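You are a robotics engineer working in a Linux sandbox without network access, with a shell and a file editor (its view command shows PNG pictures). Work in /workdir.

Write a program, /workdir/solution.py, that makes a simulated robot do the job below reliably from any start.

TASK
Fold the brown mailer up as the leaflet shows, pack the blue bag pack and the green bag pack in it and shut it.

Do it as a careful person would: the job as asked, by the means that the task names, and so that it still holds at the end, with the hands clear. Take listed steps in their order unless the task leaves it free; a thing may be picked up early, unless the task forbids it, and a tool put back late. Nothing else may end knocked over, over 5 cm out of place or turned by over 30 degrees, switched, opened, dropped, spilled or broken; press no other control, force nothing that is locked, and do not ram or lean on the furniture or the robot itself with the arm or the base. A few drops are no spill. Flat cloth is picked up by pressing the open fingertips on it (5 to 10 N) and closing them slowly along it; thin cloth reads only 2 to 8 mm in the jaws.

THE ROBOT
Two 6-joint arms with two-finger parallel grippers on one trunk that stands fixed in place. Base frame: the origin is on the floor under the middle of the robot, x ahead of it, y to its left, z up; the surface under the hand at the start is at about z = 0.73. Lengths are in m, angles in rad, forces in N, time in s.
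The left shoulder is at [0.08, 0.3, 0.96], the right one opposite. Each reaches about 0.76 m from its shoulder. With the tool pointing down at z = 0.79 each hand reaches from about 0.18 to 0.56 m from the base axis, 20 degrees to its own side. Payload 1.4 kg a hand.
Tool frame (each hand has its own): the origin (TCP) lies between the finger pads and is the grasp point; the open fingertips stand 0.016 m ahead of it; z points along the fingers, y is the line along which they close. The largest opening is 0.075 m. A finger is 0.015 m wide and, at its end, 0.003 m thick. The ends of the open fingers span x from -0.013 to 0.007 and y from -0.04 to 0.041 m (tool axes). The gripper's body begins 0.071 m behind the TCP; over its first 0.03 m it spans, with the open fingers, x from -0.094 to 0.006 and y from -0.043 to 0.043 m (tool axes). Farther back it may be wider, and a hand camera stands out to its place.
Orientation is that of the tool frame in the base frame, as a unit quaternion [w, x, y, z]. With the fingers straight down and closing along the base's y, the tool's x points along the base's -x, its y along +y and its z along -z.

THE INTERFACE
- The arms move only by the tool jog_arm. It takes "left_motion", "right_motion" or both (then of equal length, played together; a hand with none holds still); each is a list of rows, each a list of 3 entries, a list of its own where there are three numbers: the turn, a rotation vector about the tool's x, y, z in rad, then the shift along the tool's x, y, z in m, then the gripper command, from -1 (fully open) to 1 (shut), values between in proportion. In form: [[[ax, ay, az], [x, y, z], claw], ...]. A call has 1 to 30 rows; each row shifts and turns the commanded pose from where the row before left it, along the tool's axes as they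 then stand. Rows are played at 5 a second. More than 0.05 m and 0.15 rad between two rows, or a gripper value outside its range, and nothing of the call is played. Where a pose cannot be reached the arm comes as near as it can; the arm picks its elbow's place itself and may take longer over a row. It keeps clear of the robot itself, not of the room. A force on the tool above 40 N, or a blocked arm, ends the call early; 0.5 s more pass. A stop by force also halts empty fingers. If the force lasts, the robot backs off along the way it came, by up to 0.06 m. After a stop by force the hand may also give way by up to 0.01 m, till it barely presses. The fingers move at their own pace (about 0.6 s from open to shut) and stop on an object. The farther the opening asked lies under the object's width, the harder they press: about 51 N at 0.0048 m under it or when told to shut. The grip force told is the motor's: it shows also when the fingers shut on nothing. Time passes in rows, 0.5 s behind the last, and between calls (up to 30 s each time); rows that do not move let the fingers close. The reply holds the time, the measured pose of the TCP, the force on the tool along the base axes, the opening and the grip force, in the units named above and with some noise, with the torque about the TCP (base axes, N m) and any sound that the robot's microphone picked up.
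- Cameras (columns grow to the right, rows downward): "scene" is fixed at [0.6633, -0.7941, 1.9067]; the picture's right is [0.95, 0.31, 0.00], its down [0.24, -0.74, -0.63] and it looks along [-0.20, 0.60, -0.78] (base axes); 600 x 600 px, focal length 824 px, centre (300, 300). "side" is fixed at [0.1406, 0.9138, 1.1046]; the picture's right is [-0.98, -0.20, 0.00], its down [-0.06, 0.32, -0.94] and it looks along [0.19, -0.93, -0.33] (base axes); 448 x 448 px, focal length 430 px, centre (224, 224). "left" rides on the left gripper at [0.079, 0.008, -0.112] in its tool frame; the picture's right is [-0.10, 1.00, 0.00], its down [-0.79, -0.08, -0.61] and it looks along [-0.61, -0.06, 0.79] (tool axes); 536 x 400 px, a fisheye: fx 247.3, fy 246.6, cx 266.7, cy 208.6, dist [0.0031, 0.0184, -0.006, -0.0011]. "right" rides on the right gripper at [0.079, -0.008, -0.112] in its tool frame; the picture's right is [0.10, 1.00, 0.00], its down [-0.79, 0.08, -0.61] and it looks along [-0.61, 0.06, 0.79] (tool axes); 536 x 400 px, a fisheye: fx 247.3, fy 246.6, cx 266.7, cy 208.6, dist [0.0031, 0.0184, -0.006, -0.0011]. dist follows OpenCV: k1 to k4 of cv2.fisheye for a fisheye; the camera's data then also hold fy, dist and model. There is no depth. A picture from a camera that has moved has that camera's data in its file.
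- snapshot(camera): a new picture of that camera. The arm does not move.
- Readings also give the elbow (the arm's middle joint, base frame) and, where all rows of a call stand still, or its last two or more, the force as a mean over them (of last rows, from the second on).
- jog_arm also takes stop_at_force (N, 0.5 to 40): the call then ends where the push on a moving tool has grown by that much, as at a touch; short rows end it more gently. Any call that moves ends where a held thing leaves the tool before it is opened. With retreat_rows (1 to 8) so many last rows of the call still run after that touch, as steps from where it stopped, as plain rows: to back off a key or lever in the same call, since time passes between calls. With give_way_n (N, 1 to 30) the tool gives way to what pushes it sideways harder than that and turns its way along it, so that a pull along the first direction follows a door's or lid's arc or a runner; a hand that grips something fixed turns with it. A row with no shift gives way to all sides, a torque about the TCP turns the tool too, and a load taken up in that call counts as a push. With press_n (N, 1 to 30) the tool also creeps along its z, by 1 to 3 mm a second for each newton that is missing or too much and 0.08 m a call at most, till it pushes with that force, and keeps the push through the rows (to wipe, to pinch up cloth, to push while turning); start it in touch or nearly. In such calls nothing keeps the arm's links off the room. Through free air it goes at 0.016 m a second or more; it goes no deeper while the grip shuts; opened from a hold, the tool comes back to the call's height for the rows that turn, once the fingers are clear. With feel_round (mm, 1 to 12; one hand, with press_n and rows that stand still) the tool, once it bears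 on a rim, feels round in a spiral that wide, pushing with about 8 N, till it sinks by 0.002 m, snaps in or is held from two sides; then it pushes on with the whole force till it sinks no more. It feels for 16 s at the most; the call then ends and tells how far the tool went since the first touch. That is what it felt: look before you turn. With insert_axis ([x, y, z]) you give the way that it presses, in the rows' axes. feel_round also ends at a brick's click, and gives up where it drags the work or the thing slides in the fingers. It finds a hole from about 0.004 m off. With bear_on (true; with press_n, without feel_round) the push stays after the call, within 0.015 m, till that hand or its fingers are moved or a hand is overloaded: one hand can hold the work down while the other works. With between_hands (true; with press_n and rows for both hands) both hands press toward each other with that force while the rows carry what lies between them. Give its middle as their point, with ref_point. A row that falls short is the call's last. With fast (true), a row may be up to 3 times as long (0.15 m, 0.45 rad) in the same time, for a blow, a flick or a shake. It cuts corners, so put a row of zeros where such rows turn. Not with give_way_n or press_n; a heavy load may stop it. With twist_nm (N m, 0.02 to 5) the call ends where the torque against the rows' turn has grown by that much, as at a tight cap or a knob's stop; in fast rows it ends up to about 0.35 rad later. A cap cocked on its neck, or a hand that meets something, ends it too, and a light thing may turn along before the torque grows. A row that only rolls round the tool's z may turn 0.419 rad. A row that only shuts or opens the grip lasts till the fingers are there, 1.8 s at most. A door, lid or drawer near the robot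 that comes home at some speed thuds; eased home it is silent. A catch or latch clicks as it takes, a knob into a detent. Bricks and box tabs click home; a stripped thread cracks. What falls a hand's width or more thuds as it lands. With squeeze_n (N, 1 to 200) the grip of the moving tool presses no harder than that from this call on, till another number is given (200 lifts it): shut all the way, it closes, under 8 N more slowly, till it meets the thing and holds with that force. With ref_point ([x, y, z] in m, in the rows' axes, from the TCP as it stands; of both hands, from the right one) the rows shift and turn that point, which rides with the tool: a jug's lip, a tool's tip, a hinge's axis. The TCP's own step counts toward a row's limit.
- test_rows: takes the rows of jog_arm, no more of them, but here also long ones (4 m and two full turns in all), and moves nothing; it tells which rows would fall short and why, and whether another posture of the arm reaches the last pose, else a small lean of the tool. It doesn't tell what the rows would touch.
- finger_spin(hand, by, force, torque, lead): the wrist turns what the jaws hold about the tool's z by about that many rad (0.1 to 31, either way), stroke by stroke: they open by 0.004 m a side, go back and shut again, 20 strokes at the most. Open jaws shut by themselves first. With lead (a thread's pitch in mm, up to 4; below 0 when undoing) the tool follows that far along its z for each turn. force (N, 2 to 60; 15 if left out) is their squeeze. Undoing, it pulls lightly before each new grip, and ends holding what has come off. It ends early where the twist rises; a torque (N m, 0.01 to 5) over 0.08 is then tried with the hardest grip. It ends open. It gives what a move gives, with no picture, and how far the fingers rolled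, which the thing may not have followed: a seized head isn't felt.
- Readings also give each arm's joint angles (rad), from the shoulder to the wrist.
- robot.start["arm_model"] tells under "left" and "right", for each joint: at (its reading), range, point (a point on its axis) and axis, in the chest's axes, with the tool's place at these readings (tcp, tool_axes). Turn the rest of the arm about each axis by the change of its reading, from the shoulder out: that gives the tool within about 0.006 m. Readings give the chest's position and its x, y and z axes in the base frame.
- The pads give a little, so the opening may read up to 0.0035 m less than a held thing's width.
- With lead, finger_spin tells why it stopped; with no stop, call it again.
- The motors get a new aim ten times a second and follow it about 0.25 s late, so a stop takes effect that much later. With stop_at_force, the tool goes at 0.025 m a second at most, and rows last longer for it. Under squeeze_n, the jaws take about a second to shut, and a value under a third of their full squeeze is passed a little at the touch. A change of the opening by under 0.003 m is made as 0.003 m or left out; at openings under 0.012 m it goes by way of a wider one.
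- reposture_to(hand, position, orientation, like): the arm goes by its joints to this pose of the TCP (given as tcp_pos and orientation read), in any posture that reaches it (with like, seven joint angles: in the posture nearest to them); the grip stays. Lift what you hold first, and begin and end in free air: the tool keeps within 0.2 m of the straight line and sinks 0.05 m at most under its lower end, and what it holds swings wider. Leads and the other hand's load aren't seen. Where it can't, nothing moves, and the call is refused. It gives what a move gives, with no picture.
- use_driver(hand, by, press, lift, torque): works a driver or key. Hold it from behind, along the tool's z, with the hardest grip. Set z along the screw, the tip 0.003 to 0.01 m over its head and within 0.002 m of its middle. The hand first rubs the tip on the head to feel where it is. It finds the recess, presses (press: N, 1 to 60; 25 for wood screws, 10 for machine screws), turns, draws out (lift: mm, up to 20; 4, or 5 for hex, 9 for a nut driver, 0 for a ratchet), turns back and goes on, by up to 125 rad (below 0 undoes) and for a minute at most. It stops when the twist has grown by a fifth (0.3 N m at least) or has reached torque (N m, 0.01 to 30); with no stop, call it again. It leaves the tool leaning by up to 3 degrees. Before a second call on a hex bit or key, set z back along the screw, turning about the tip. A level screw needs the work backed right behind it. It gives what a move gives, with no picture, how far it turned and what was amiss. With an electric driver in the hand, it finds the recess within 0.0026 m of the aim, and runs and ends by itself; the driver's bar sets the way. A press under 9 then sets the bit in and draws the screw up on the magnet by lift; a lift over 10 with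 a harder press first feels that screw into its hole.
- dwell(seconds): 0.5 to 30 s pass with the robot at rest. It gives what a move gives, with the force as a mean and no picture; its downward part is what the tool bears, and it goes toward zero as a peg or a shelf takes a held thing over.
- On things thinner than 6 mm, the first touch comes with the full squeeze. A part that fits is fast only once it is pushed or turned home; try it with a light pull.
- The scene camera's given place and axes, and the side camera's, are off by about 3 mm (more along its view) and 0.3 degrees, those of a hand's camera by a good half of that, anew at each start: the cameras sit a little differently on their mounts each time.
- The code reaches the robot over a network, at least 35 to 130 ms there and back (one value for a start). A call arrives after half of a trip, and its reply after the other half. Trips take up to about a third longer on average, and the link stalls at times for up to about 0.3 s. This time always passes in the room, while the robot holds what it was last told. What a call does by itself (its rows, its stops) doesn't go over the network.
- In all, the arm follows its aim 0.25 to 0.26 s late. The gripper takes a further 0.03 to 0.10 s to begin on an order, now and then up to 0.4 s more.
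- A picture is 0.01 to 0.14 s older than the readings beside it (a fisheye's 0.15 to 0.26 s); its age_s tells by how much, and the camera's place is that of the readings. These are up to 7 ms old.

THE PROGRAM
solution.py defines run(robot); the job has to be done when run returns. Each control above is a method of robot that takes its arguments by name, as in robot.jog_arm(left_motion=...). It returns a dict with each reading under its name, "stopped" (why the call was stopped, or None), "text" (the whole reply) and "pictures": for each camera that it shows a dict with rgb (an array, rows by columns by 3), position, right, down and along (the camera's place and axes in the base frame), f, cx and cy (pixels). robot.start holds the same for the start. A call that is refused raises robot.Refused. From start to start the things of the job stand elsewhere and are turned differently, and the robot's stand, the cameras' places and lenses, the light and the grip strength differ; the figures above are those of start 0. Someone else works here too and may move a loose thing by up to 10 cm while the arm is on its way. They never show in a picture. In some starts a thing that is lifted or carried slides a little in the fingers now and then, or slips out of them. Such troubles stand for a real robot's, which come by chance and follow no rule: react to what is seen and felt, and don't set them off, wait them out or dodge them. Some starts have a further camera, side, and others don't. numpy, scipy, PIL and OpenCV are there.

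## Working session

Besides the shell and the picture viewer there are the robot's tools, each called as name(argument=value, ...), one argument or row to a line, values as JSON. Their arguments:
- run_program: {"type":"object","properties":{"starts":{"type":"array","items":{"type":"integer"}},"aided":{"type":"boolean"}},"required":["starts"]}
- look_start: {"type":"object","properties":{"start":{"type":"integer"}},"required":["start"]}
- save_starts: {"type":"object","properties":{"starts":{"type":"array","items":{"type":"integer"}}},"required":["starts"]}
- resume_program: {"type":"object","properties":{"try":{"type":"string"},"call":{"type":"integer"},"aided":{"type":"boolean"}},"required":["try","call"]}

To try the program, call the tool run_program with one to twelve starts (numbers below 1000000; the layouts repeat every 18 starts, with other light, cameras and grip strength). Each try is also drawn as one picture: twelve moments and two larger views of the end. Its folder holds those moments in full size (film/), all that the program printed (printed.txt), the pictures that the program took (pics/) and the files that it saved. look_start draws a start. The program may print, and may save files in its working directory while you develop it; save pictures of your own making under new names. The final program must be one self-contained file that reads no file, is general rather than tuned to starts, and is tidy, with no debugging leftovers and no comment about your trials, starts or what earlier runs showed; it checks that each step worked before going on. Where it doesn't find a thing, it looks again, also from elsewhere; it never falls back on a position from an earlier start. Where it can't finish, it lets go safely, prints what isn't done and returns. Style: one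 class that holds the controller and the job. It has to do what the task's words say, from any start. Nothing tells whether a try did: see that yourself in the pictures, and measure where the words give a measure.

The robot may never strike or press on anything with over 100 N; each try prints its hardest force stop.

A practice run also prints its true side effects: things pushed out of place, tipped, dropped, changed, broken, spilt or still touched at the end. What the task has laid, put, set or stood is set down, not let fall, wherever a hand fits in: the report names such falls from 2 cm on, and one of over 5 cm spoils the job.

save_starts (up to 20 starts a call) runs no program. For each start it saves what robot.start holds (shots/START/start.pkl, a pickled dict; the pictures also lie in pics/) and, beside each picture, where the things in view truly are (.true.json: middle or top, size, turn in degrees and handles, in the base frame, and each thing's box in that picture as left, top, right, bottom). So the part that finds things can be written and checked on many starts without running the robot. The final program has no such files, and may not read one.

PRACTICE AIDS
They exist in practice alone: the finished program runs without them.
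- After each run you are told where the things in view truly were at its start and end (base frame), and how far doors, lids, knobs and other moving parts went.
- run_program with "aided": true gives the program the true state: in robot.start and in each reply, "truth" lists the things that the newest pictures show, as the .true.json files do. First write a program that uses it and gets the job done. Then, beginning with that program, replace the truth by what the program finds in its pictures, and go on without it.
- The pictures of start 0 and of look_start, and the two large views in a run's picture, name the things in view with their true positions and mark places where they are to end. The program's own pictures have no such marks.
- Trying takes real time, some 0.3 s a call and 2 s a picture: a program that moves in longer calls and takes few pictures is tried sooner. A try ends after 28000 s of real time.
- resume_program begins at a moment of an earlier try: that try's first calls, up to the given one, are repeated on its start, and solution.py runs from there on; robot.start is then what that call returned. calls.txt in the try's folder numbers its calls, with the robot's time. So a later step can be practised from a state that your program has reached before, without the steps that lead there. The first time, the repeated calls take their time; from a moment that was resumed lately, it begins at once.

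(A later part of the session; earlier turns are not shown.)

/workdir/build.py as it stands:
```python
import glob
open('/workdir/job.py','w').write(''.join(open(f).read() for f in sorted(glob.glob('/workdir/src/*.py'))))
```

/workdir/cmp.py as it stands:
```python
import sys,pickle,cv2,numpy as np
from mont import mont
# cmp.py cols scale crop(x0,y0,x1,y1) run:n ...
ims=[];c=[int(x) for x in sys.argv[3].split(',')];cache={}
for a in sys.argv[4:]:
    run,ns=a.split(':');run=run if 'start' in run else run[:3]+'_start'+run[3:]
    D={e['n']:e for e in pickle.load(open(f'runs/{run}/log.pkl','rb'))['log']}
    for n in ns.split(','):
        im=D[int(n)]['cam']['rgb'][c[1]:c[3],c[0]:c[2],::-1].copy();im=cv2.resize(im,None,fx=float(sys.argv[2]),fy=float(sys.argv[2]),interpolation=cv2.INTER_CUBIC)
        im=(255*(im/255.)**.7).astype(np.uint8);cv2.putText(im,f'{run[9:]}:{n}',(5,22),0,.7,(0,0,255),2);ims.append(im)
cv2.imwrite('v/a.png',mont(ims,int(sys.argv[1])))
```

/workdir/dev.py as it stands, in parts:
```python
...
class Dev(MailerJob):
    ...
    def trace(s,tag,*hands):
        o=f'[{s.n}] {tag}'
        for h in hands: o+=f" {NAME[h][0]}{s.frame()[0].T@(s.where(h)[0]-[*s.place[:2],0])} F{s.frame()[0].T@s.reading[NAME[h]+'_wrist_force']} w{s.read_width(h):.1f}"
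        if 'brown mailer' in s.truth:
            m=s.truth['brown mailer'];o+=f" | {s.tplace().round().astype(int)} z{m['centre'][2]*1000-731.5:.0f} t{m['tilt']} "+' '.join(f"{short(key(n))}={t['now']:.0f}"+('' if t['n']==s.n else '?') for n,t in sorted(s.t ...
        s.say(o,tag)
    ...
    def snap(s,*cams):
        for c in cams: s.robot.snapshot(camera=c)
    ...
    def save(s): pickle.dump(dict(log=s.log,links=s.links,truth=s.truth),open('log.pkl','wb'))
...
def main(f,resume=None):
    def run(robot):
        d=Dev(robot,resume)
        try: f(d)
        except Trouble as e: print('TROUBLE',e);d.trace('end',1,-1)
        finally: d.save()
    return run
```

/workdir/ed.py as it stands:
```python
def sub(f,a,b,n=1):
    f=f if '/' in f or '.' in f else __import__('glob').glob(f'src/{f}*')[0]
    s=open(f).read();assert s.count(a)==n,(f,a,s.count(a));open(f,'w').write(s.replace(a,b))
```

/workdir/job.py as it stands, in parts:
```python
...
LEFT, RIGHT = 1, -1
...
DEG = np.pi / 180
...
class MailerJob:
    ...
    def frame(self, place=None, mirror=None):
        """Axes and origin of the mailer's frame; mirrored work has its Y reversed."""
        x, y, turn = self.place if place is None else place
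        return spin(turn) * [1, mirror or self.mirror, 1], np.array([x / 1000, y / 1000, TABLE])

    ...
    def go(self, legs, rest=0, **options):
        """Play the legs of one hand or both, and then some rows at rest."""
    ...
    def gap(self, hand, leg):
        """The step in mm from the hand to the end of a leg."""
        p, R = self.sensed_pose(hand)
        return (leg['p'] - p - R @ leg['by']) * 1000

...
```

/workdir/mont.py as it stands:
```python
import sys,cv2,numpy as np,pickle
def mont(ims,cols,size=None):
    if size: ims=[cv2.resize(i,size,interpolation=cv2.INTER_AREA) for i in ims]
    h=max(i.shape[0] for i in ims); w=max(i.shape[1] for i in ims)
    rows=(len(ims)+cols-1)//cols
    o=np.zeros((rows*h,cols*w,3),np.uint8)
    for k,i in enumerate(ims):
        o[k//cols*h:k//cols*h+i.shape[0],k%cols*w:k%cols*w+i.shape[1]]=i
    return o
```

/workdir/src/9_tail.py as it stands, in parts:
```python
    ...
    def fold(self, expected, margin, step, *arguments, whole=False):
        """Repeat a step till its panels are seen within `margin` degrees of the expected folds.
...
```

```bash
cd /workdir; grep -H "ear [0-9]" runs/074_start*/full.txt | sed -e 's/runs.074_start//' -e 's/.full.txt//' | cut -c1-170; sed -n '/MARK stand_back/,/MARK fold_ear11/p' runs/074_start39/full.txt | cut -c1-200
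```

```text
38:[241] ear 4.5 l[-33.9  70.9  21.1] F[ 5.7 -0.1 -2.1] w0.0 | [433  -4   0] z0 t0 back=86 front=89 Lbe=-15 Lfe=143 Rbe=-5 Rfe=-8
38:[248] ear 46.7 l[70.9 87.5 37.1] F[-2.2  8.5  4.2] w0.0 | [436 -15  -3] z0 t0 back=99 front=90 Lbe=15 Lfe=87 Rbe=-5 Rfe=-8
38:[278] ear 6.2 l[36.9 60.8 27.6] F[-4.   1.7  2.7] w0.0 | [429  -2   1] z0 t0 back=75 front=90 Lbe=148 Lfe=87 Rbe=-5? Rfe=-8
38:[299] ear 3.2 r[-33.3  72.1  18.2] F[ 4.4  0.7 -1.9] w0.0 | [431  -6   1] z0 t0 back=76 front=89 Lbe=90 Lfe=87 Rbe=-6 Rfe=144
38:[306] ear 1.9 r[35.4 63.2 23.6] F[-3.4  1.7  2.8] w0.0 | [430  -6   1] z0 t0 back=77 front=89 Lbe=90 Lfe=87 Rbe=151 Rfe=87
39:[153] ear 2.5 l[-32.2  71.   16.1] F[ 4.5  0.2 -1.9] w0.0 | [427 -10   0] z0 t0 back=86 front=89 Lbe=-14 Lfe=142 Rbe=-6 Rfe=-9
39:[160] ear 34.9 l[59.7 86.4 24.5] F[-3.2  9.5  4.5] w0.0 | [428 -15  -1] z-0 t0 back=93 front=90 Lbe=58 Lfe=86 Rbe=-6 Rfe=-9
39:[190] ear 6.9 l[39.2 62.  26.7] F[-4.7  2.3  2.9] w0.0 | [425  -4   0] z-0 t0 back=75 front=90 Lbe=148 Lfe=86 Rbe=-6? Rfe=-9
39:[211] ear 4.1 r[-33.4  67.5  18.8] F[ 4.8 -0.3 -3.1] w0.0 | [426  -3   0] z0 t0 back=75 front=89 Lbe=90 Lfe=86 Rbe=-6 Rfe=143
39:[218] ear 6.5 r[35.1 58.3 26.9] F[-4.6  2.1  2.5] w0.0 | [426  -3   0] z0 t0 back=76 front=89 Lbe=90 Lfe=86 Rbe=150 Rfe=87
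40:[152] ear 2.0 l[-31.8  71.5  16.7] F[ 4.6  0.3 -2.4] w0.0 | [427  -6   0] z0 t0 back=85 front=90 Lbe=-8 Lfe=140 Rbe=-15 Rfe=-8
40:[159] ear 43.0 l[69.3 84.  35.1] F[-1.7  8.   6. ] w0.0 | [431 -14  -3] z-0 t0 back=94 front=90 Lbe=46 Lfe=86 Rbe=-15? Rfe=-8
40:[189] ear 6.4 l[39.  62.8 26.4] F[-3.9  2.8  3. ] w0.0 | [433  -5   0] z-0 t0 back=75 front=89 Lbe=148 Lfe=86 Rbe=-15? Rfe=-8
40:[210] ear 2.6 r[-32.3  68.6  18. ] F[ 3.9  0.2 -3.3] w0.0 | [436  -8   0] z0 t0 back=75 front=89 Lbe=90 Lfe=86 Rbe=-15 Rfe=143
40:[217] ear 3.8 r[35.3 61.5 25.9] F[-3.6  2.3  2.9] w0.0 | [436  -8   0] z0 t0 back=76 front=89 Lbe=90 Lfe=86 Rbe=144 Rfe=87
41:[190] ear 3.1 l[-32.4  68.   18. ] F[ 5.1  0.8 -2.2] w0.0 | [436  -3   0] z0 t0 back=85 front=89 Lbe=-14 Lfe=149 Rbe=-8 Rfe=-8
41:[197] ear 48.5 l[71.8 90.2 36.1] F[-1.7  9.9  4.6] w0.0 | [439 -12  -3] z-0 t0 back=97 front=90 Lbe=20 Lfe=91 Rbe=-8 Rfe=-8
41:[227] ear 8.1 l[39.6 60.6 27.8] F[-4.2  2.2  2.1] w0.0 | [435  -4   0] z-0 t0 back=74 front=89 Lbe=146 Lfe=91 Rbe=-8? Rfe=-8
41:[248] ear 4.4 r[-34.8  71.5  18.9] F[ 4.  -0.3 -1.5] w0.0 | [434  -1   0] z0 t0 back=74 front=89 Lbe=89 Lfe=91 Rbe=-8 Rfe=142
41:[255] ear 5.4 r[36.5 61.9 27.3] F[-4.4  1.8  3.7] w0.0 | [434  -1   0] z0 t0 back=76 front=89 Lbe=89 Lfe=91 Rbe=146 Rfe=86
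46:[276] ear 4.4 l[-33.   68.8  21.2] F[ 5.1 -0.4 -2.3] w0.0 | [433  -1   0] z0 t0 back=85 front=89 Lbe=-15 Lfe=140 Rbe=-5 Rfe=-10
46:[283] ear 39.1 l[64.5 84.7 33.7] F[-3.4 10.   3.2] w0.0 | [430 -11  -2] z-0 t0 back=94 front=91 Lbe=31 Lfe=85 Lw=-2 Rbe=-5 Rfe=-10
46:[313] ear 13.2 l[42.1 59.  32.1] F[-4.6  2.7  2.6] w0.0 | [431   0   0] z-0 t0 back=72 front=90 Lbe=153 Lfe=85 Rbe=-5? Rfe=-10
46:[334] ear 3.9 r[-32.   72.5  21. ] F[ 5.1  0.4 -1.9] w0.0 | [431   3   0] z0 t0 back=72 front=90 Lbe=93 Lfe=85 Rbe=-6 Rfe=137
46:[341] ear 2.4 r[34.9 64.9 24.2] F[-4.5  3.   2.4] w0.0 | [431   3   0] z0 t0 back=76 front=90 Lbe=93 Lfe=85 Rbe=146 Rfe=83
47:[142] ear 4.7 l[-34.6  72.8  17.3] F[ 3.8  0.7 -2.3] w0.0 | [424  -5  -1] z0 t0 back=85 front=90 Lbe=-14 Lfe=137 Rbe=-7 Rfe=-7
47:[149] ear 2.5 l[36.  63.4 23.6] F[-3.4  2.9  2. ] w0.0 | [424  -5   0] z0 t0 back=76 front=90 Lbe=146 Lfe=83 Rbe=-7? Rfe=-7
47:[170] ear 4.6 r[-33.8  67.2  18.7] F[ 4.6 -0.2 -2.7] w0.0 | [425  -2   0] z0 t0 back=76 front=89 Lbe=89 Lfe=83 Rbe=-7 Rfe=149
47:[177] ear 4.5 r[36.7 60.8 25.1] F[-4.1  1.3  2.3] w0.0 | [425  -2   0] z0 t0 back=77 front=89 Lbe=89 Lfe=83 Rbe=150 Rfe=90
48:[159] ear 2.8 l[-33.3  71.4  17.7] F[ 4.   0.1 -2.1] w0.0 | [427  -6   0] z0 t0 back=86 front=91 Lbe=-6 Lfe=143 Rbe=-16 Rfe=-9
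48:[166] ear 5.7 l[38.1 64.2 26.4] F[-3.5  2.1  1.5] w0.0 | [427  -6   0] z0 t0 back=76 front=91 Lbe=149 Lfe=87 Rbe=-16? Rfe=-8
48:[187] ear 3.3 r[-33.8  71.5  18. ] F[ 5.6 -0.3 -2. ] w0.0 | [434  -5   0] z0 t0 back=76 front=90 Lbe=90 Lfe=87 Rbe=-16 Rfe=141
48:[194] ear 1.1 r[32.8 62.6 22.8] F[-3.2  2.2  2.2] w0.0 | [434  -5   0] z0 t0 back=77 front=90 Lbe=90 Lfe=87 Rbe=145 Rfe=85
49:[162] ear 3.3 l[-33.4  69.6  16.5] F[ 5.4 -0.3 -3. ] w0.0 | [439  11   0] z0 t0 back=85 front=89 Lbe=-6 Lfe=142 Rbe=-15 Rfe=-9
49:[169] ear 50.7 l[73.1 92.2 36.2] F[-1.3  9.8  5.3] w0.0 | [442   5  -3] z0 t0 back=99 front=89 Lbe=14 Lfe=86 Lw=-4 Rbe=-15? Rfe=-9
49:[199] ear 7.8 l[39.4 60.6 27.4] F[-4.2  1.4  2.4] w0.0 | [437  10   1] z-0 t0 back=74 front=89 Lbe=154 Lfe=86 Rbe=-15? Rfe=-9
49:[220] ear 2.3 r[-31.4  72.3  16.9] F[ 4.2  0.6 -2.4] w0.0 | [440  12   0] z0 t0 back=74 front=90 Lbe=94 Lfe=86 Rbe=-15 Rfe=140
49:[227] ear 6.0 r[38.8 62.1 25.7] F[-3.6  2.9  2.4] w0.0 | [440  12   0] z0 t0 back=76 front=90 Lbe=94 Lfe=86 Rbe=144 Rfe=85
50:[218] ear 2.3 l[-32.9  70.3  18.5] F[ 4.9  0.1 -2.2] w0.0 | [431   1  -1] z0 t0 back=86 front=89 Lbe=-6 Lfe=146 Rbe=-15 Rfe=-8
50:[225] ear 52.7 l[75.3 92.2 37. ] F[-1.5  9.1  5.4] w0.0 | [437  -6  -5] z0 t0 back=97 front=89 Lbe=20 Lfe=89 Lw=-2 Rbe=-14? Rfe=-8
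50:[255] ear 8.5 l[38.9 60.8 29.2] F[-4.1  1.3  1.2] w0.0 | [426  -5   0] z0 t0 back=75 front=89 Lbe=151 Lfe=89 Rbe=-14? Rfe=-8
50:[276] ear 2.2 r[-32.7  70.9  17.8] F[ 3.5  1.  -2.6] w0.0 | [427  -5   0] z0 t0 back=75 front=90 Lbe=92 Lfe=89 Rbe=-14 Rfe=143
50:[283] ear 2.3 r[35.3 61.8 23.6] F[-4.2  1.9  3.3] w0.0 | [427  -5   0] z0 t0 back=76 front=90 Lbe=92 Lfe=89 Rbe=144 Rfe=87
51:[153] ear 2.7 l[-32.4  71.8  19.5] F[ 3.7  0.3 -1.9] w0.0 | [436   4   0] z0 t0 back=86 front=89 Lbe=-16 Lfe=140 Rbe=-8 Rfe=-8
51:[160] ear 4.8 l[37.7 61.9 25. ] F[-4.1  1.7  2.8] w0.0 | [435   4   0] z-0 t0 back=75 front=90 Lbe=150 Lfe=85 Rbe=-8? Rfe=-8
51:[181] ear 3.0 r[-33.   71.9  16.9] F[ 5.6  0.5 -3.2] w0.0 | [439  -2   1] z0 t0 back=75 front=90 Lbe=91 Lfe=85 Rbe=-8 Rfe=139
51:[188] ear 5.0 r[37.3 63.5 26.3] F[-4.2  2.3  2.1] w0.0 | [439  -2   1] z0 t0 back=75 front=89 Lbe=91 Lfe=85 Rbe=146 Rfe=84
MARK stand_back_wall 143 t=405.5
[146] grip front wall r[-59.7  46.3  33.6] F[-2.9  3.3  1.4] w2.3 | [438  -4  -6] z0 t0 back=87 front=80 Lbe=-14? Lfe=-9 Rbe=-6 Rfe=-9
[151] look [434.1  -5.1  -0.6] 0.82 308 err [ 7.1  4.9 -0.6] t0 back=86(86) Lbe=0(-14)
[153] ear 2.5 l[-32.2  71.   16.1] F[ 4.5  0.2 -1.9] w0.0 | [427 -10   0] z0 t0 back=86 front=89 Lbe=-14 Lfe=142 Rbe=-6 Rfe=-9
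[158] look [433.4  -5.8  -0.4] 0.88 320 err [ 6.4  4.2 -0.4] t0 back=86(86) Lfe=88(86) Lbe=0(-14)
MARK fold_ear1-1 158 t=462.4
[160] ear 34.9 l[59.7 86.4 24.5] F[-3.2  9.5  4.5] w0.0 | [428 -15  -1] z-0 t0 back=93 front=90 Lbe=58 Lfe=86 Rbe=-6 Rfe=-9
[160] WITHDRAW the ear does not give way
[180] look [433.9 -13.   -0.8] 0.86 518 err [6.9 5.  0.2] t0 back=88(88) Lbe=33(29)
[183] grip front wall r[-60.1  47.7  30. ] F[-2.7  2.6  0.9] w2.3 | [426 -17  -1] z0 t0 back=87 front=89 Lbe=29 Lfe=86 Rbe=-6 Rfe=-9
[188] look [430.6   1.2  -0.4] 0.89 283 err [ 5.6  5.2 -0.4] t0 back=87(87)
[190] ear 6.9 l[39.2 62.  26.7] F[-4.7  2.3  2.9] w0.0 | [425  -4   0] z-0 t0 back=75 front=90 Lbe=148 Lfe=86 Rbe=-6? Rfe=-9
[195] look [430.7   0.9  -0.4] 0.93 376 err [ 5.7  4.9 -0.4] t0 back=75(75) Lbe=88(90)
MARK fold_ear11 195 t=563.0
```

```bash
cd /workdir; cat > solution.py <<'EOF'
import sys; sys.path.insert(0,'/workdir')
from dev import *
def f(d):
    self=d; d.HIDE='right|front|inner|outer|wall top';hand=LEFT;end=1
    reach, level, pitch = (34, 23, 30)
    def sweep(angle, clear=4, radius=reach, height=level, force=0, **more):
        a = angle * DEG
        along, outward = np.array([-end * np.sin(a), np.cos(a), 0]), np.array([end * np.cos(a), np.sin(a), 0])
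        point = np.array([end * 55, 90, height]) + radius * along + clear * outward
        roll = np.interp(angle, (10, 110), (0, -30)) if end > 0 else 0
        return self.leg(point, (86, roll, pitch), 0, push=-force * outward, **more)
    self.go({hand:sweep(0,14)}) if 0 else None
    for angle in np.linspace(10, 148, 11)[:8]:
        leg=sweep(angle,force=1.2)
        self.go({hand:leg})
        self.snap('left')
        self.trace(f'a {angle:.0f} gap {self.frame()[0].T@self.gap(hand,leg)}',hand)
    self.snap('scene')
run=main(f,('074_start49',168))
EOF
sed -n '/MARK fold_ear1-1/,/WITHDRAW/p' runs/074_start49/full.txt | cut -c1-200
```

```text
MARK fold_ear1-1 167 t=467.8
[169] ear 50.7 l[73.1 92.2 36.2] F[-1.3  9.8  5.3] w0.0 | [442   5  -3] z0 t0 back=99 front=89 Lbe=14 Lfe=86 Lw=-4 Rbe=-15? Rfe=-9
[169] WITHDRAW the ear does not give way
```

resume_program(
  try="074_start49",
  call=168,
  aided=true,
)

```text
start 49: the program ran to its end; ended at 483 s after 17 calls; force stops 0; side effects: order box front is still touched; order box left back ear is still touched; picture: runs/079_start49/film.png
truly, at the start (base frame, m): brown mailer middle [0.429, -0.093, 0.731], turned 37.0 degrees; blue bag pack middle [0.465, 0.28, 0.738], turned 61.0 degrees; brown mailer inside top [0.427, -0.09, 0.733], turned 37.0 degrees; green bag pack middle [0.364, -0.437, 0.738], turned -19.0 degrees; brown mailer left wall top middle [0.304, -0.186, 0.731], turned to 0.0 degrees (shut 90.0, open 0.0); brown mailer left inner wall middle [0.278, -0.205, 0.731], turned to 0.0 degrees (shut 90.0, open 0.0); brown mailer left outer wall middle [0.33, -0.166, 0.731], turned to -0.0 degrees (shut 90.0, open 0.0); brown mailer left front ear middle [0.387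, -0.226, 0.731], turned to -0.0 degrees (shut 90.0, open 0.0); brown mailer left back ear middle [0.289, -0.095, 0.731], turned to 0.0 degrees (shut 90.0, open 0.0); brown mailer front wall middle [0.479, -0.16, 0.731], turned to 0.0 degrees (shut 90.0, open 0.0); brown mailer back wall middle [0.379, -0.026, 0.731], turned to -0.0 degrees (shut 90.0, open 0.0); brown mailer left lid wing middle [0.247, -0.021, 0.731], turned to 0.0 degrees (shut 90.0, open 0.0); brown mailer lid middle [0.33, 0.04, 0.731], turned to -0.0 degrees (shut 90.0, open 0.0); brown mailer right front ear middle [0.569, -0.091, 0.731], turned to -0.0 degrees (shut 90.0, open 0.0); brown mailer right outer wall middle [0.528, -0.019, 0.731], turned to -0.0 degrees (shut 90.0, open 0.0); brown mailer right back ear middle [0.471, 0.041, 0.731], turned to 0.0 degrees (shut 90.0, open 0.0)
truly, at the end (base frame, m): brown mailer middle [0.439, 0.011, 0.732], turned -90.0 degrees; blue bag pack middle [0.409, 0.477, 0.738], turned 1.0 degrees; brown mailer inside top [0.443, 0.011, 0.733], turned -90.0 degrees; green bag pack middle [0.364, -0.437, 0.738], turned -19.0 degrees; brown mailer left back ear middle [0.483, 0.123, 0.758], turned to 18.1 degrees (shut 90.0, open 0.0); brown mailer right front ear middle [0.38, -0.102, 0.76], turned to -8.9 degrees (shut 90.0, open 0.0); brown mailer left outer wall middle [0.44, 0.134, 0.732], turned to -0.2 degrees (shut 90.0, open 0.0); brown mailer front wall middle [0.385, 0.011, 0.761], turned to 89.0 degrees (shut 90.0, open 0.0); brown mailer left wall top middle [0.44, 0.167, 0.732], turned to 1.1 degrees (shut 90.0, open 0.0); brown mailer left lid wing middle [0.48, 0.114, 0.843], turned to -1.4 degrees (shut 90.0, open 0.0); brown mailer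 left inner wall middle [0.44, 0.199, 0.732], turned to 0.2 degrees (shut 90.0, open 0.0); brown mailer left front ear middle [0.409, 0.102, 0.76], turned to 86.2 degrees (shut 90.0, open 0.0); brown mailer right outer wall middle [0.438, -0.112, 0.732], turned to 0.3 degrees (shut 90.0, open 0.0); brown mailer right wall top middle [0.438, -0.145, 0.732], turned to 0.4 degrees (shut 90.0, open 0.0); brown mailer right lid wing middle [0.478, -0.093, 0.843], turned to 0.2 degrees (shut 90.0, open 0.0); brown mailer back wall middle [0.489, 0.01, 0.761], turned to 97.9 degrees (shut 90.0, open 0.0)
truly, parts that move: brown mailer left wall top turns from 90 (shut) to 0 (open) degrees: 0 at the start, 0 to 1.4 on the way, 1.1 at the end; brown mailer left inner wall turns from 90 (shut) to 0 (open) degrees: 0 at the start, 0 to 0.2 on the way, 0.2 at the end; brown mailer left outer wall turns from 90 (shut) to 0 (open) degrees: -0 at the start, -0.2 to 5.2 on the way, -0.2 at the end; brown mailer left front ear turns from 90 (shut) to 0 (open) degrees: -0 at the start, -20.7 to 144.3 on the way, 86.2 at the end; brown mailer left back ear turns from 90 (shut) to 0 (open) degrees: 0 at the start, -26 to 18.2 on the way, 18.1 at the end; brown mailer front wall turns from 90 (shut) to 0 (open) degrees: 0 at the start, 0 to 145.4 on the way, 89 at the end; brown mailer back wall turns from 90 (shut) to 0 (open) degrees: -0 at the start, -0 to 148.6 on the way, 97.9 at the end; brown mailer left lid wing turns from 90 (shut) to 0 (open) degrees: 0 at the start, -11.7 to 0.8 on the way, -1.4 at the end
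```

```bash
cd /workdir; cat runs/079_start49/full.txt | cut -c1-220; python cmp.py 4 0.85 0,0,536,400 07949:170,172,174,176,178,180,182,184
```

```text
[170] a 10 gap [3.  1.2 0.5] l[ 50.  123.   22.5] F[ 5.7  0.5 -2.5] w0.0 | [439  11   0] z0 t0 back=92 Lbe=12
[172] a 24 gap [ 0.5  0.7 -0.4] l[ 44.4 122.   23.4] F[ 5.8  1.5 -2.6] w0.0 | [439  11   0] z0 t1 back=97 Lbe=17
[174] a 38 gap [-6.9 -2.1 -2.7] l[ 44.3 121.5  25.7] F[ 6.5  1.8 -1.8] w0.0 | [439  11   0] z2 t2 back=98 Lbe=17
[176] a 51 gap [-14.8  -7.2  -3.4] l[ 45.7 121.5  26.4] F[ 6.5  2.4 -2. ] w0.0 | [439  11   0] z2 t2 back=98 Lbe=18
[178] a 65 gap [-22.  -14.1  -5.1] l[ 47.8 122.   28.1] F[ 6.2  5.7 -1.7] w0.0 | [439  11   0] z2 t2 back=98 Lbe=18
[180] a 79 gap [-27.2 -21.2  -6.7] l[ 49.5 121.6  29.7] F[ 6.2  7.  -1.4] w0.0 | [439  11   0] z2 t2 back=98 Lbe=18
[182] a 93 gap [-30.3 -29.   -6.8] l[ 51.1 121.3  29.8] F[ 5.6  8.7 -1.8] w0.0 | [439  11   0] z2 t1 back=98 Lbe=18
[184] a 107 gap [-32.9 -35.6  -6.7] l[ 54.2 119.8  29.7] F[ 3.6 10.7  0.9] w0.0 | [439  11   0] z0 t0 back=98 Lbe=18
```

View /workdir/v/a.png

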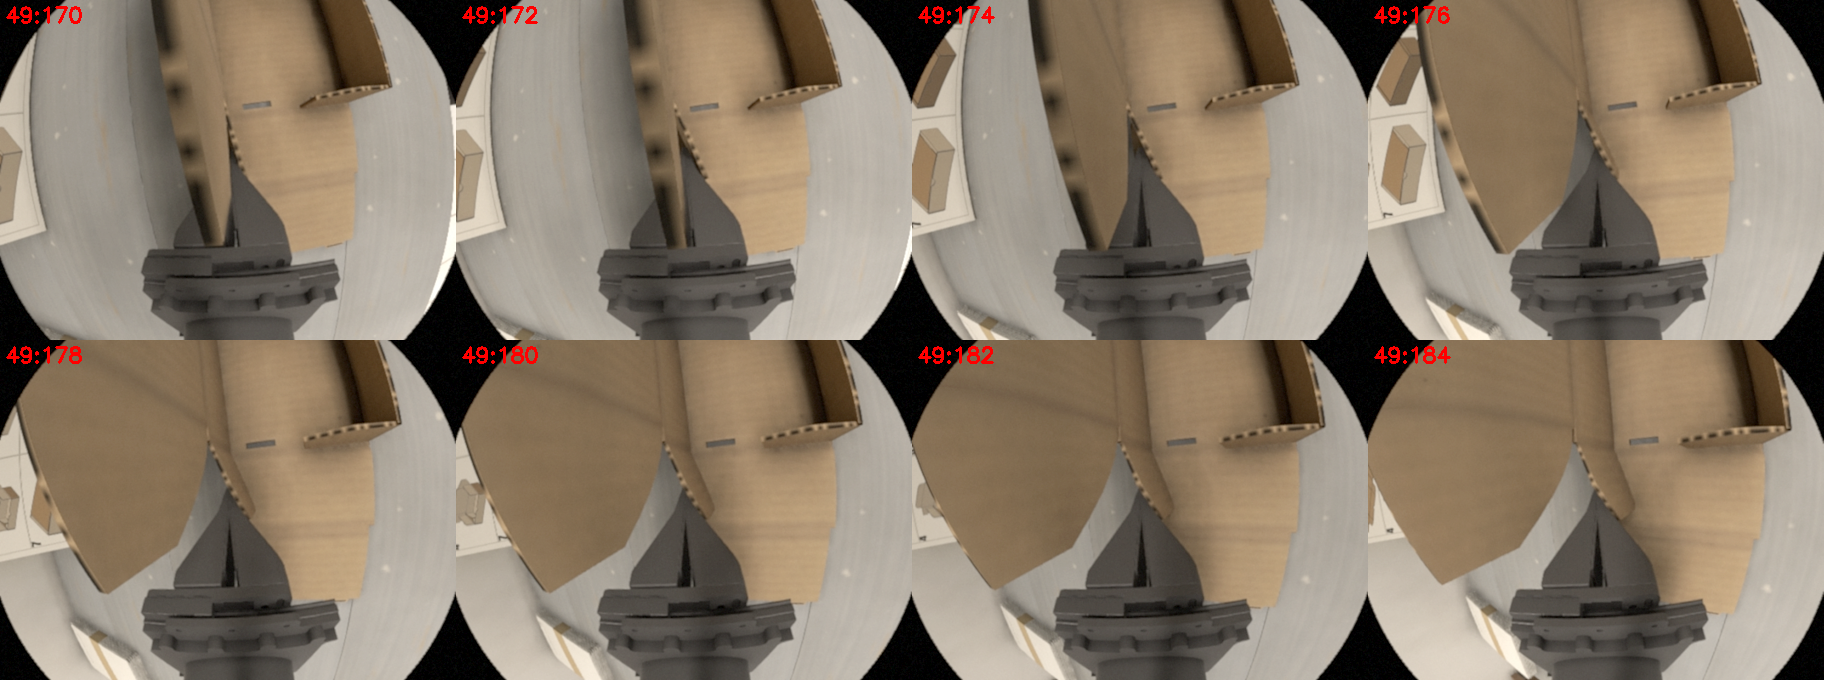

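```bash
cd /workdir; python - <<'EOF'
from ed import sub
sub('6','''        """Sweep an ear (end -1 front, +1 back) far inward with the shut fingertips."""
        reach, level, pitch = (34, 23, 30) if end > 0 else (31, 18, 24)

        def sweep(angle, clear=4, radius=reach, height=level, force=0, **more):
            a = angle * DEG
            along, outward = np.array([-end * np.sin(a), np.cos(a), 0]), np.array([end * np.cos(a), np.sin(a), 0])
            point = np.array([end * 55, 90, height]) + radius * along + clear * outward
''','''        """Sweep an ear (end -1 front, +1 back) far inward with the shut fingertips.

        The back wall stands free, so its ear is pushed low and far out at first: else the wall leans in and the ear digs in."""
        radii, heights, pitch = ((44, 34), (13, 23), 30) if end > 0 else ((31, 31), (18, 18), 24)

        def sweep(angle, clear=4, radius=None, height=None, force=0, **more):
            a, radius = angle * DEG, radius or np.interp(angle, (40, 85), radii)
            along, outward = np.array([-end * np.sin(a), np.cos(a), 0]), np.array([end * np.cos(a), np.sin(a), 0])
            point = np.array([end * 55, 90, height or np.interp(angle, (40, 85), heights)]) + radius * along + clear * outward
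''')
EOF
python build.py; cat > solution.py <<'EOF'
import sys; sys.path.insert(0,'/workdir')
from dev import *
class D2(Dev):
    def go(s,legs,rest=0,**o):
        w=legs.get(1)
        if isinstance(w,list) and len(w)==11:
            for i in range(0,11,2):
                Dev.go(s,{1:w[i:i+2]});s.snap('left');s.trace(f'gap {s.frame()[0].T@s.gap(1,w[i:i+2][-1])}',1)
            return
        Dev.go(s,legs,rest,**o)
def run(robot):
    d=D2(robot,('074_start49',167));d.QUIET=True;d.HIDE='right|front|inner|outer|wall top'
    try: d.fold({('back ear', 1): 88}, 38, d.fold_ear, 1, 1)
    finally: d.save()
EOF
```

```text
(no output)
```

resume_program(
  try="074_start49",
  call=167,
  aided=true,
)

```text
start 49: the program ran to its end; ended at 513 s after 18 calls; force stops 0; side effects: order box front is still touched; picture: runs/080_start49/film.png
truly, at the start (base frame, m): brown mailer middle [0.429, -0.093, 0.731], turned 37.0 degrees; blue bag pack middle [0.465, 0.28, 0.738], turned 61.0 degrees; brown mailer inside top [0.427, -0.09, 0.733], turned 37.0 degrees; green bag pack middle [0.364, -0.437, 0.738], turned -19.0 degrees; brown mailer left wall top middle [0.304, -0.186, 0.731], turned to 0.0 degrees (shut 90.0, open 0.0); brown mailer left inner wall middle [0.278, -0.205, 0.731], turned to 0.0 degrees (shut 90.0, open 0.0); brown mailer left outer wall middle [0.33, -0.166, 0.731], turned to -0.0 degrees (shut 90.0, open 0.0); brown mailer left front ear middle [0.387, -0.226, 0.731], turned to -0.0 degrees (shut 90.0, open 0.0); brown mailer left back ear middle [0.289, -0.095, 0.731], turned to 0.0 degrees (shut 90.0, open 0.0); brown mailer front wall middle [0.479, -0.16, 0.731], turned to 0.0 degrees (shut 90.0, open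 0.0); brown mailer back wall middle [0.379, -0.026, 0.731], turned to -0.0 degrees (shut 90.0, open 0.0); brown mailer left lid wing middle [0.247, -0.021, 0.731], turned to 0.0 degrees (shut 90.0, open 0.0); brown mailer lid middle [0.33, 0.04, 0.731], turned to -0.0 degrees (shut 90.0, open 0.0); brown mailer right front ear middle [0.569, -0.091, 0.731], turned to -0.0 degrees (shut 90.0, open 0.0); brown mailer right outer wall middle [0.528, -0.019, 0.731], turned to -0.0 degrees (shut 90.0, open 0.0); brown mailer right back ear middle [0.471, 0.041, 0.731], turned to 0.0 degrees (shut 90.0, open 0.0)
truly, at the end (base frame, m): brown mailer middle [0.439, 0.011, 0.732], turned -90.0 degrees; blue bag pack middle [0.409, 0.477, 0.738], turned 1.0 degrees; brown mailer inside top [0.443, 0.011, 0.733], turned -90.0 degrees; green bag pack middle [0.364, -0.437, 0.738], turned -19.0 degrees; brown mailer right front ear middle [0.381, -0.102, 0.76], turned to -8.9 degrees (shut 90.0, open 0.0); brown mailer front wall middle [0.384, 0.012, 0.761], turned to 88.8 degrees (shut 90.0, open 0.0); brown mailer right outer wall middle [0.439, -0.112, 0.732], turned to 0.1 degrees (shut 90.0, open 0.0); brown mailer right wall top middle [0.439, -0.144, 0.732], turned to 0.4 degrees (shut 90.0, open 0.0); brown mailer back wall middle [0.501, 0.011, 0.76], turned to 75.5 degrees (shut 90.0, open 0.0); brown mailer right back ear middle [0.506, -0.102, 0.757], turned to -14.8 degrees (shut 90.0, open 0.0); brown mailer right inner wall middle [0.439, -0.177, 0.732], turned to 0.2 degrees (shut 90.0, open 0.0); brown mailer right lid wing middle [0.522, -0.092, 0.84], turned to 0.2 degrees (shut 90.0, open 0.0); brown mailer left front ear middle [0.408, 0.103, 0.76],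 turned to 86.2 degrees (shut 90.0, open 0.0); brown mailer lid middle [0.522, 0.011, 0.839], turned to -0.9 degrees (shut 90.0, open 0.0); brown mailer left back ear middle [0.477, 0.1, 0.765], turned to 91.9 degrees (shut 90.0, open 0.0); brown mailer left outer wall middle [0.439, 0.134, 0.732], turned to 0.3 degrees (shut 90.0, open 0.0)
truly, parts that move: brown mailer left wall top turns from 90 (shut) to 0 (open) degrees: 0 at the start, 0 to 1.4 on the way, 1.1 at the end; brown mailer left inner wall turns from 90 (shut) to 0 (open) degrees: 0 at the start, 0 to 0.2 on the way, 0.2 at the end; brown mailer left outer wall turns from 90 (shut) to 0 (open) degrees: -0 at the start, -0 to 5.2 on the way, 0.3 at the end; brown mailer left front ear turns from 90 (shut) to 0 (open) degrees: -0 at the start, -20.7 to 144.3 on the way, 86.2 at the end; brown mailer left back ear turns from 90 (shut) to 0 (open) degrees: 0 at the start, -26 to 153.4 on the way, 91.9 at the end; brown mailer front wall turns from 90 (shut) to 0 (open) degrees: 0 at the start, 0 to 145.4 on the way, 88.8 at the end; brown mailer back wall turns from 90 (shut) to 0 (open) degrees: -0 at the start, -0 to 148.6 on the way, 75.5 at the end; brown mailer left lid wing turns from 90 (shut) to 0 (open) degrees: 0 at the start, -11.7 to 0.8 on the way, -1.4 at the end
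```

```bash
cd /workdir; cat runs/080_start49/full.txt | cut -c1-220
```

```text
[170] gap [5.1 1.  0.2] l[ 35.8 130.9  12.8] F[ 4.5  1.1 -2.2] w0.0 | [439  11   0] z0 t0 back=88 Lbe=30
[172] gap [8.5 0.9 2.5] l[ 16.6 118.1  13. ] F[ 4.6  0.4 -2.4] w0.0 | [439  11   0] z0 t0 back=88 Lbe=62
[174] gap [7.7 1.4 2.1] l[13.3 99.2 19.5] F[ 3.3  1.3 -2.4] w0.0 | [439  11   0] z0 t0 back=88 Lbe=88
[176] gap [6.  0.6 0.3] l[15.3 83.5 22.7] F[ 0.8  1.9 -0.4] w0.0 | [439  11   0] z0 t0 back=84 Lbe=111
[178] gap [ 0.3  1.7 -0.9] l[27.5 67.5 23.9] F[-3.2  1.2  2.6] w0.0 | [439  11   0] z0 t0 back=79 Lbe=139
[180] gap [-4.4  1.9 -4.1] l[38.  61.4 27.1] F[-3.2  2.6  2.8] w0.0 | [439  11   0] z0 t0 back=76 Lbe=151
[180] ear 6.3 l[38.  61.4 27.1] F[-3.2  2.6  2.8] w0.0 | [439  11   0] z0 t0 back=76 Lbe=151
[185] look [434.8   1.    0.3] 0.77 277 err [ -4.2 -10.    0.3] t0 back=75(76) Lbe=88(92) Rbe=0(-15)
MARK fold_ear11 185 t=513.2
```

```bash
cd /workdir; grep "look" runs/074_start49/full.txt | head -8 | cut -c1-120; cat t22.py; python t22.py 074; python t22.py 067
```

```text
[117] look [438.8 -35.1  89.8] 0.91 485 err [-7.2 -7.1 -0.2] t0 front=54(49)
[130] look [437.4 -77.1 104. ] 0.83 218 err [ -6.6 -14.1   1. ] t1 back=38(39)
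[137] look [ 435.9 -102.4   40.8] 0.74 208 err [ -7.1 -10.4  -0.2] t0 back=37(38)
[152] look [444.9  -1.5   6.9] 0.83 426 err [-5.1 -8.5 -0.1] t0 back=87(87) Rbe=0(-15)
[160] look [435.8   2.7   0.3] 0.82 201 err [-3.2 -8.3  0.3] t0 back=85(85) Rbe=0(-15)
[167] look [434.    1.8   0.1] 0.89 242 err [-5.  -9.2  0.1] t0 back=84(85) Lfe=88(86) Rbe=0(-15)
[189] look [434.2  -7.3  -2.6] 0.88 393 err [-6.8 -9.3  0.4] t0 back=87(88) Lbe=2(2) Rbe=0(-15)
[197] look [431.4  -1.7   0.3] 0.91 189 err [ -6.6 -10.7   0.3] t0 back=86(87) Rbe=0(-15)
"""pinch details: finger X before/after squeeze"""
import pickle,sys,re,glob,numpy as np
import build
from dev import *
for run in sys.argv[1:]:
  for r in sorted(glob.glob(f'runs/{run}*')):
    try: L=open(r+'/full.txt').read();D={e['n']:e for e in pickle.load(open(r+'/log.pkl','rb'))['log']}
    except Exception: continue
    for m in re.finditer(r'\[(\d+)\] pinch (\w).*',L):
        n=int(m[1]);h=1 if m[2]=='l' else -1;o=f'{r[5:]} {n} {m[2]}'
        for k in (n-3,n-2,n-1,n):
            j=MailerJob.__new__(MailerJob);j.__dict__.update(D[k]['st']);j.reading=D[k]['r']
            tip,R=j.where(h);ax=j.frame()[0];w=j.read_width(h);p=ax.T@(tip-[*j.place[:2],0]);y=ax.T@R[:,1];y*=np.sign(y[0])
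            A,B=p+y*w/2,p-y*w/2
            o+=f" | A{A[0]:.1f},{A[2]:.1f} B{B[0]:.1f},{B[2]:.1f}"+(f" g{j.reading[NAME[h]+'_finger_force']:.1f}" if k>=n-1 else '')
        print(o,re.findall(r'front=\d+',m[0]))
074_start38 140 r | A-43.1,6.1 B-117.8,0.8 | A-43.1,2.1 B-117.4,-1.2 | A-47.2,1.7 B-114.3,-0.9 g6.6 | A-47.6,2.9 B-113.9,10.3 g4.4 ['front=10']
074_start38 182 r | A-43.0,5.5 B-117.7,0.3 | A-43.5,1.5 B-118.1,-1.6 | A-48.1,1.7 B-113.6,-0.9 g7.5 | A-48.3,2.8 B-112.9,10.2 g5.1 ['front=10']
074_start39 95 r | A-47.5,7.3 B-122.2,2.3 | A-47.3,0.9 B-122.1,-2.0 | A-53.4,1.1 B-115.7,-1.1 g10.7 | A-52.6,2.0 B-114.1,9.2 g9.0 ['front=10']
074_start40 94 l | A-47.6,7.9 B-122.4,3.4 | A-50.0,2.8 B-124.7,0.7 | A-54.5,3.1 B-117.3,1.5 g9.9 | A-53.4,4.4 B-115.2,12.4 g7.5 ['front=10']
074_start41 101 r | A-47.5,6.8 B-122.1,2.1 | A-48.4,1.3 B-122.8,-1.6 | A-53.4,2.1 B-115.4,-0.3 g6.5 | A-52.7,2.5 B-114.1,10.1 g4.4 ['front=10']
074_start41 133 r | A-51.0,8.8 B-125.8,4.2 | A-50.1,1.2 B-124.7,-1.6 | A-53.2,1.8 B-113.7,-0.6 g8.8 | A-54.1,2.6 B-114.0,9.8 g7.5 ['front=10']
074_start46 98 r | A-46.6,7.3 B-121.5,2.4 | A-49.6,-0.4 B-124.2,-2.4 | A-53.2,1.1 B-117.0,-0.7 g9.5 | A-52.7,1.9 B-107.1,8.9 g0.1 []
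074_start46 128 r | A-46.3,7.5 B-121.1,2.8 | A-50.2,-0.1 B-124.9,-2.0 | A-53.3,1.4 B-116.8,-0.4 g6.2 | A-52.4,1.8 B-107.2,8.7 g0.1 []
074_start46 158 r | A-48.4,9.4 B-123.3,5.2 | A-50.2,-0.3 B-124.8,-2.3 | A-53.5,1.0 B-116.5,-0.8 g4.5 | A-55.5,1.9 B-113.4,8.9 g8.3 ['front=9']
074_start46 188 r | A-45.0,9.4 B-119.3,4.1 | A-46.6,0.5 B-120.6,-2.1 | A-52.1,1.8 B-116.6,-0.1 g6.4 | A-51.3,1.8 B-106.4,8.7 g0.0 []
074_start46 218 r | A-45.7,10.1 B-120.6,7.5 | A-49.0,-0.3 B-123.7,-1.8 | A-50.9,1.1 B-114.8,-0.0 g10.1 | A-50.4,2.0 B-113.7,9.5 g8.2 ['front=9']
074_start47 83 r | A-51.2,5.2 B-125.8,0.5 | A-52.4,0.8 B-126.9,-1.5 | A-54.9,1.1 B-114.2,-1.2 g6.9 | A-54.6,1.9 B-113.4,8.8 g4.6 ['front=9']
074_start48 101 l | A-46.3,7.4 B-120.6,2.5 | A-48.9,2.4 B-123.1,0.2 | A-52.9,2.9 B-116.1,1.2 g8.0 | A-51.7,3.2 B-114.2,10.7 g6.4 ['front=10']
074_start49 103 l | A-46.4,6.2 B-121.2,1.0 | A-47.5,1.7 B-121.9,-0.9 | A-52.2,2.5 B-115.6,0.4 g9.2 | A-51.3,2.9 B-114.3,10.6 g7.2 ['front=10']
074_start50 125 l | A-44.0,7.6 B-118.8,2.7 | A-44.3,4.1 B-118.9,1.2 | A-48.8,3.9 B-115.1,1.5 g8.2 | A-49.1,4.5 B-114.6,12.5 g6.4 ['front=10']
074_start50 159 l | A-45.9,7.8 B-120.3,2.8 | A-46.2,4.1 B-120.4,1.3 | A-51.7,3.3 B-113.6,1.2 g7.1 | A-52.4,3.7 B-113.6,11.1 g5.2 ['front=19']
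074_start51 95 r | A-46.2,7.4 B-121.1,2.8 | A-50.3,1.1 B-125.1,-0.7 | A-53.3,2.1 B-117.4,0.6 g11.0 | A-51.8,2.1 B-115.1,10.5 g8.9 ['front=10']
067_start36 115 l | A-49.1,9.1 B-123.5,2.9 | A-51.0,1.5 B-125.2,-1.3 | A-53.9,1.7 B-117.4,-0.6 g5.0 | A-53.7,2.3 B-113.9,8.3 g5.9 ['front=9']
067_start37 109 r | A-47.2,8.1 B-121.9,2.3 | A-47.5,3.0 B-121.9,0.1 | A-54.2,2.9 B-116.4,0.9 g9.0 | A-54.8,4.2 B-116.3,11.2 g7.7 ['front=9']
067_start38 134 r | A-45.0,7.6 B-119.7,1.7 | A-46.5,1.9 B-121.0,-1.5 | A-50.0,2.4 B-115.4,-0.6 g9.0 | A-49.2,3.3 B-114.2,9.4 g7.9 ['front=9']
067_start39 95 r | A-46.8,7.0 B-121.5,2.5 | A-48.3,1.0 B-123.1,-1.8 | A-54.1,1.9 B-116.8,-0.2 g10.3 | A-53.8,2.6 B-115.8,10.2 g8.8 ['front=10']
067_start40 95 l | A-48.4,7.4 B-123.1,1.6 | A-50.4,2.4 B-125.0,-0.4 | A-52.9,2.2 B-116.1,-0.2 g5.8 | A-52.4,2.5 B-115.0,9.1 g4.0 ['front=9']
067_start40 121 l | A-49.8,7.3 B-124.1,1.5 | A-50.5,1.2 B-124.7,-1.6 | A-53.7,2.5 B-116.4,-0.1 g7.0 | A-53.6,2.0 B-115.8,8.5 g4.7 ['front=9']
067_start41 99 r | A-48.8,7.2 B-123.7,2.5 | A-50.0,1.7 B-124.7,-1.1 | A-56.9,2.2 B-114.8,0.0 g5.2 | A-59.3,2.4 B-112.3,9.3 g0.0 []
067_start41 122 r | A-50.6,6.4 B-125.4,1.7 | A-50.6,1.9 B-125.1,-0.8 | A-55.7,2.1 B-114.5,-0.3 g4.7 | A-58.0,2.5 B-113.7,9.9 g9.7 ['front=10']
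067_start42 93 r | A-50.8,7.2 B-125.3,1.5 | A-51.6,2.8 B-126.1,0.1 | A-56.3,3.3 B-117.0,1.0 g5.1 | A-58.6,3.4 B-111.0,10.0 g0.0 []
067_start42 116 r | A-51.5,7.7 B-126.2,2.0 | A-51.0,2.1 B-125.7,-0.6 | A-55.5,3.6 B-116.5,1.6 g7.3 | A-55.7,3.3 B-116.0,10.4 g5.7 ['front=10']
067_start43 100 l | A-49.1,7.5 B-123.9,3.3 | A-51.7,1.4 B-126.4,-0.2 | A-55.0,2.6 B-117.9,1.0 g3.9 | A-56.2,3.4 B-116.0,10.9 g6.7 ['front=9']
067_start44 97 r | A-48.8,7.5 B-123.6,2.2 | A-50.5,2.4 B-125.2,0.2 | A-55.4,2.8 B-116.6,0.8 g7.7 | A-55.9,3.0 B-116.4,10.8 g6.3 ['front=10']
067_start44 125 r | A-50.7,7.4 B-125.0,2.1 | A-51.6,1.9 B-125.8,-0.3 | A-57.7,3.5 B-116.4,1.9 g6.9 | A-57.3,3.6 B-115.3,10.9 g6.5 ['front=18']
067_start45 154 l | A-48.0,5.8 B-122.8,1.8 | A-49.4,0.8 B-123.9,-0.8 | A-52.6,1.7 B-118.1,0.5 g9.3 | A-51.6,2.4 B-116.1,10.3 g8.0 ['front=9']
067_start46 94 r | A-48.8,7.5 B-123.6,2.1 | A-51.5,0.8 B-126.1,-1.6 | A-55.8,1.9 B-116.8,-0.1 g7.4 | A-55.0,2.3 B-115.3,9.2 g5.7 ['front=9']
067_start47 88 r | A-59.2,1.1 B-134.0,4.8 | A-62.5,-1.2 B-137.3,2.8 | A-62.0,-0.1 B-117.4,2.9 g0.0 | A-61.9,1.5 B-115.9,13.5 g0.2 []
067_start47 114 r | A-59.6,1.4 B-134.2,4.8 | A-60.4,-1.8 B-135.1,1.7 | A-61.7,-0.5 B-116.9,2.1 g0.1 | A-60.4,1.7 B-114.2,13.6 g0.0 []
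067_start47 144 r | A-61.6,1.6 B-136.5,5.8 | A-62.7,-1.8 B-137.5,2.7 | A-63.9,-0.9 B-117.2,1.9 g0.0 | A-63.3,1.7 B-115.2,13.2 g0.1 []
067_start47 167 r | A-59.6,1.3 B-133.9,5.8 | A-61.3,-1.0 B-135.7,3.9 | A-61.8,-0.5 B-114.3,2.5 g0.1 | A-61.8,1.3 B-113.0,12.9 g0.0 []
067_start47 190 r | A-60.4,1.9 B-134.9,7.9 | A-60.1,-2.0 B-134.6,3.7 | A-60.8,-0.0 B-113.7,3.8 g0.1 | A-61.5,1.9 B-113.1,13.3 g0.0 []
```

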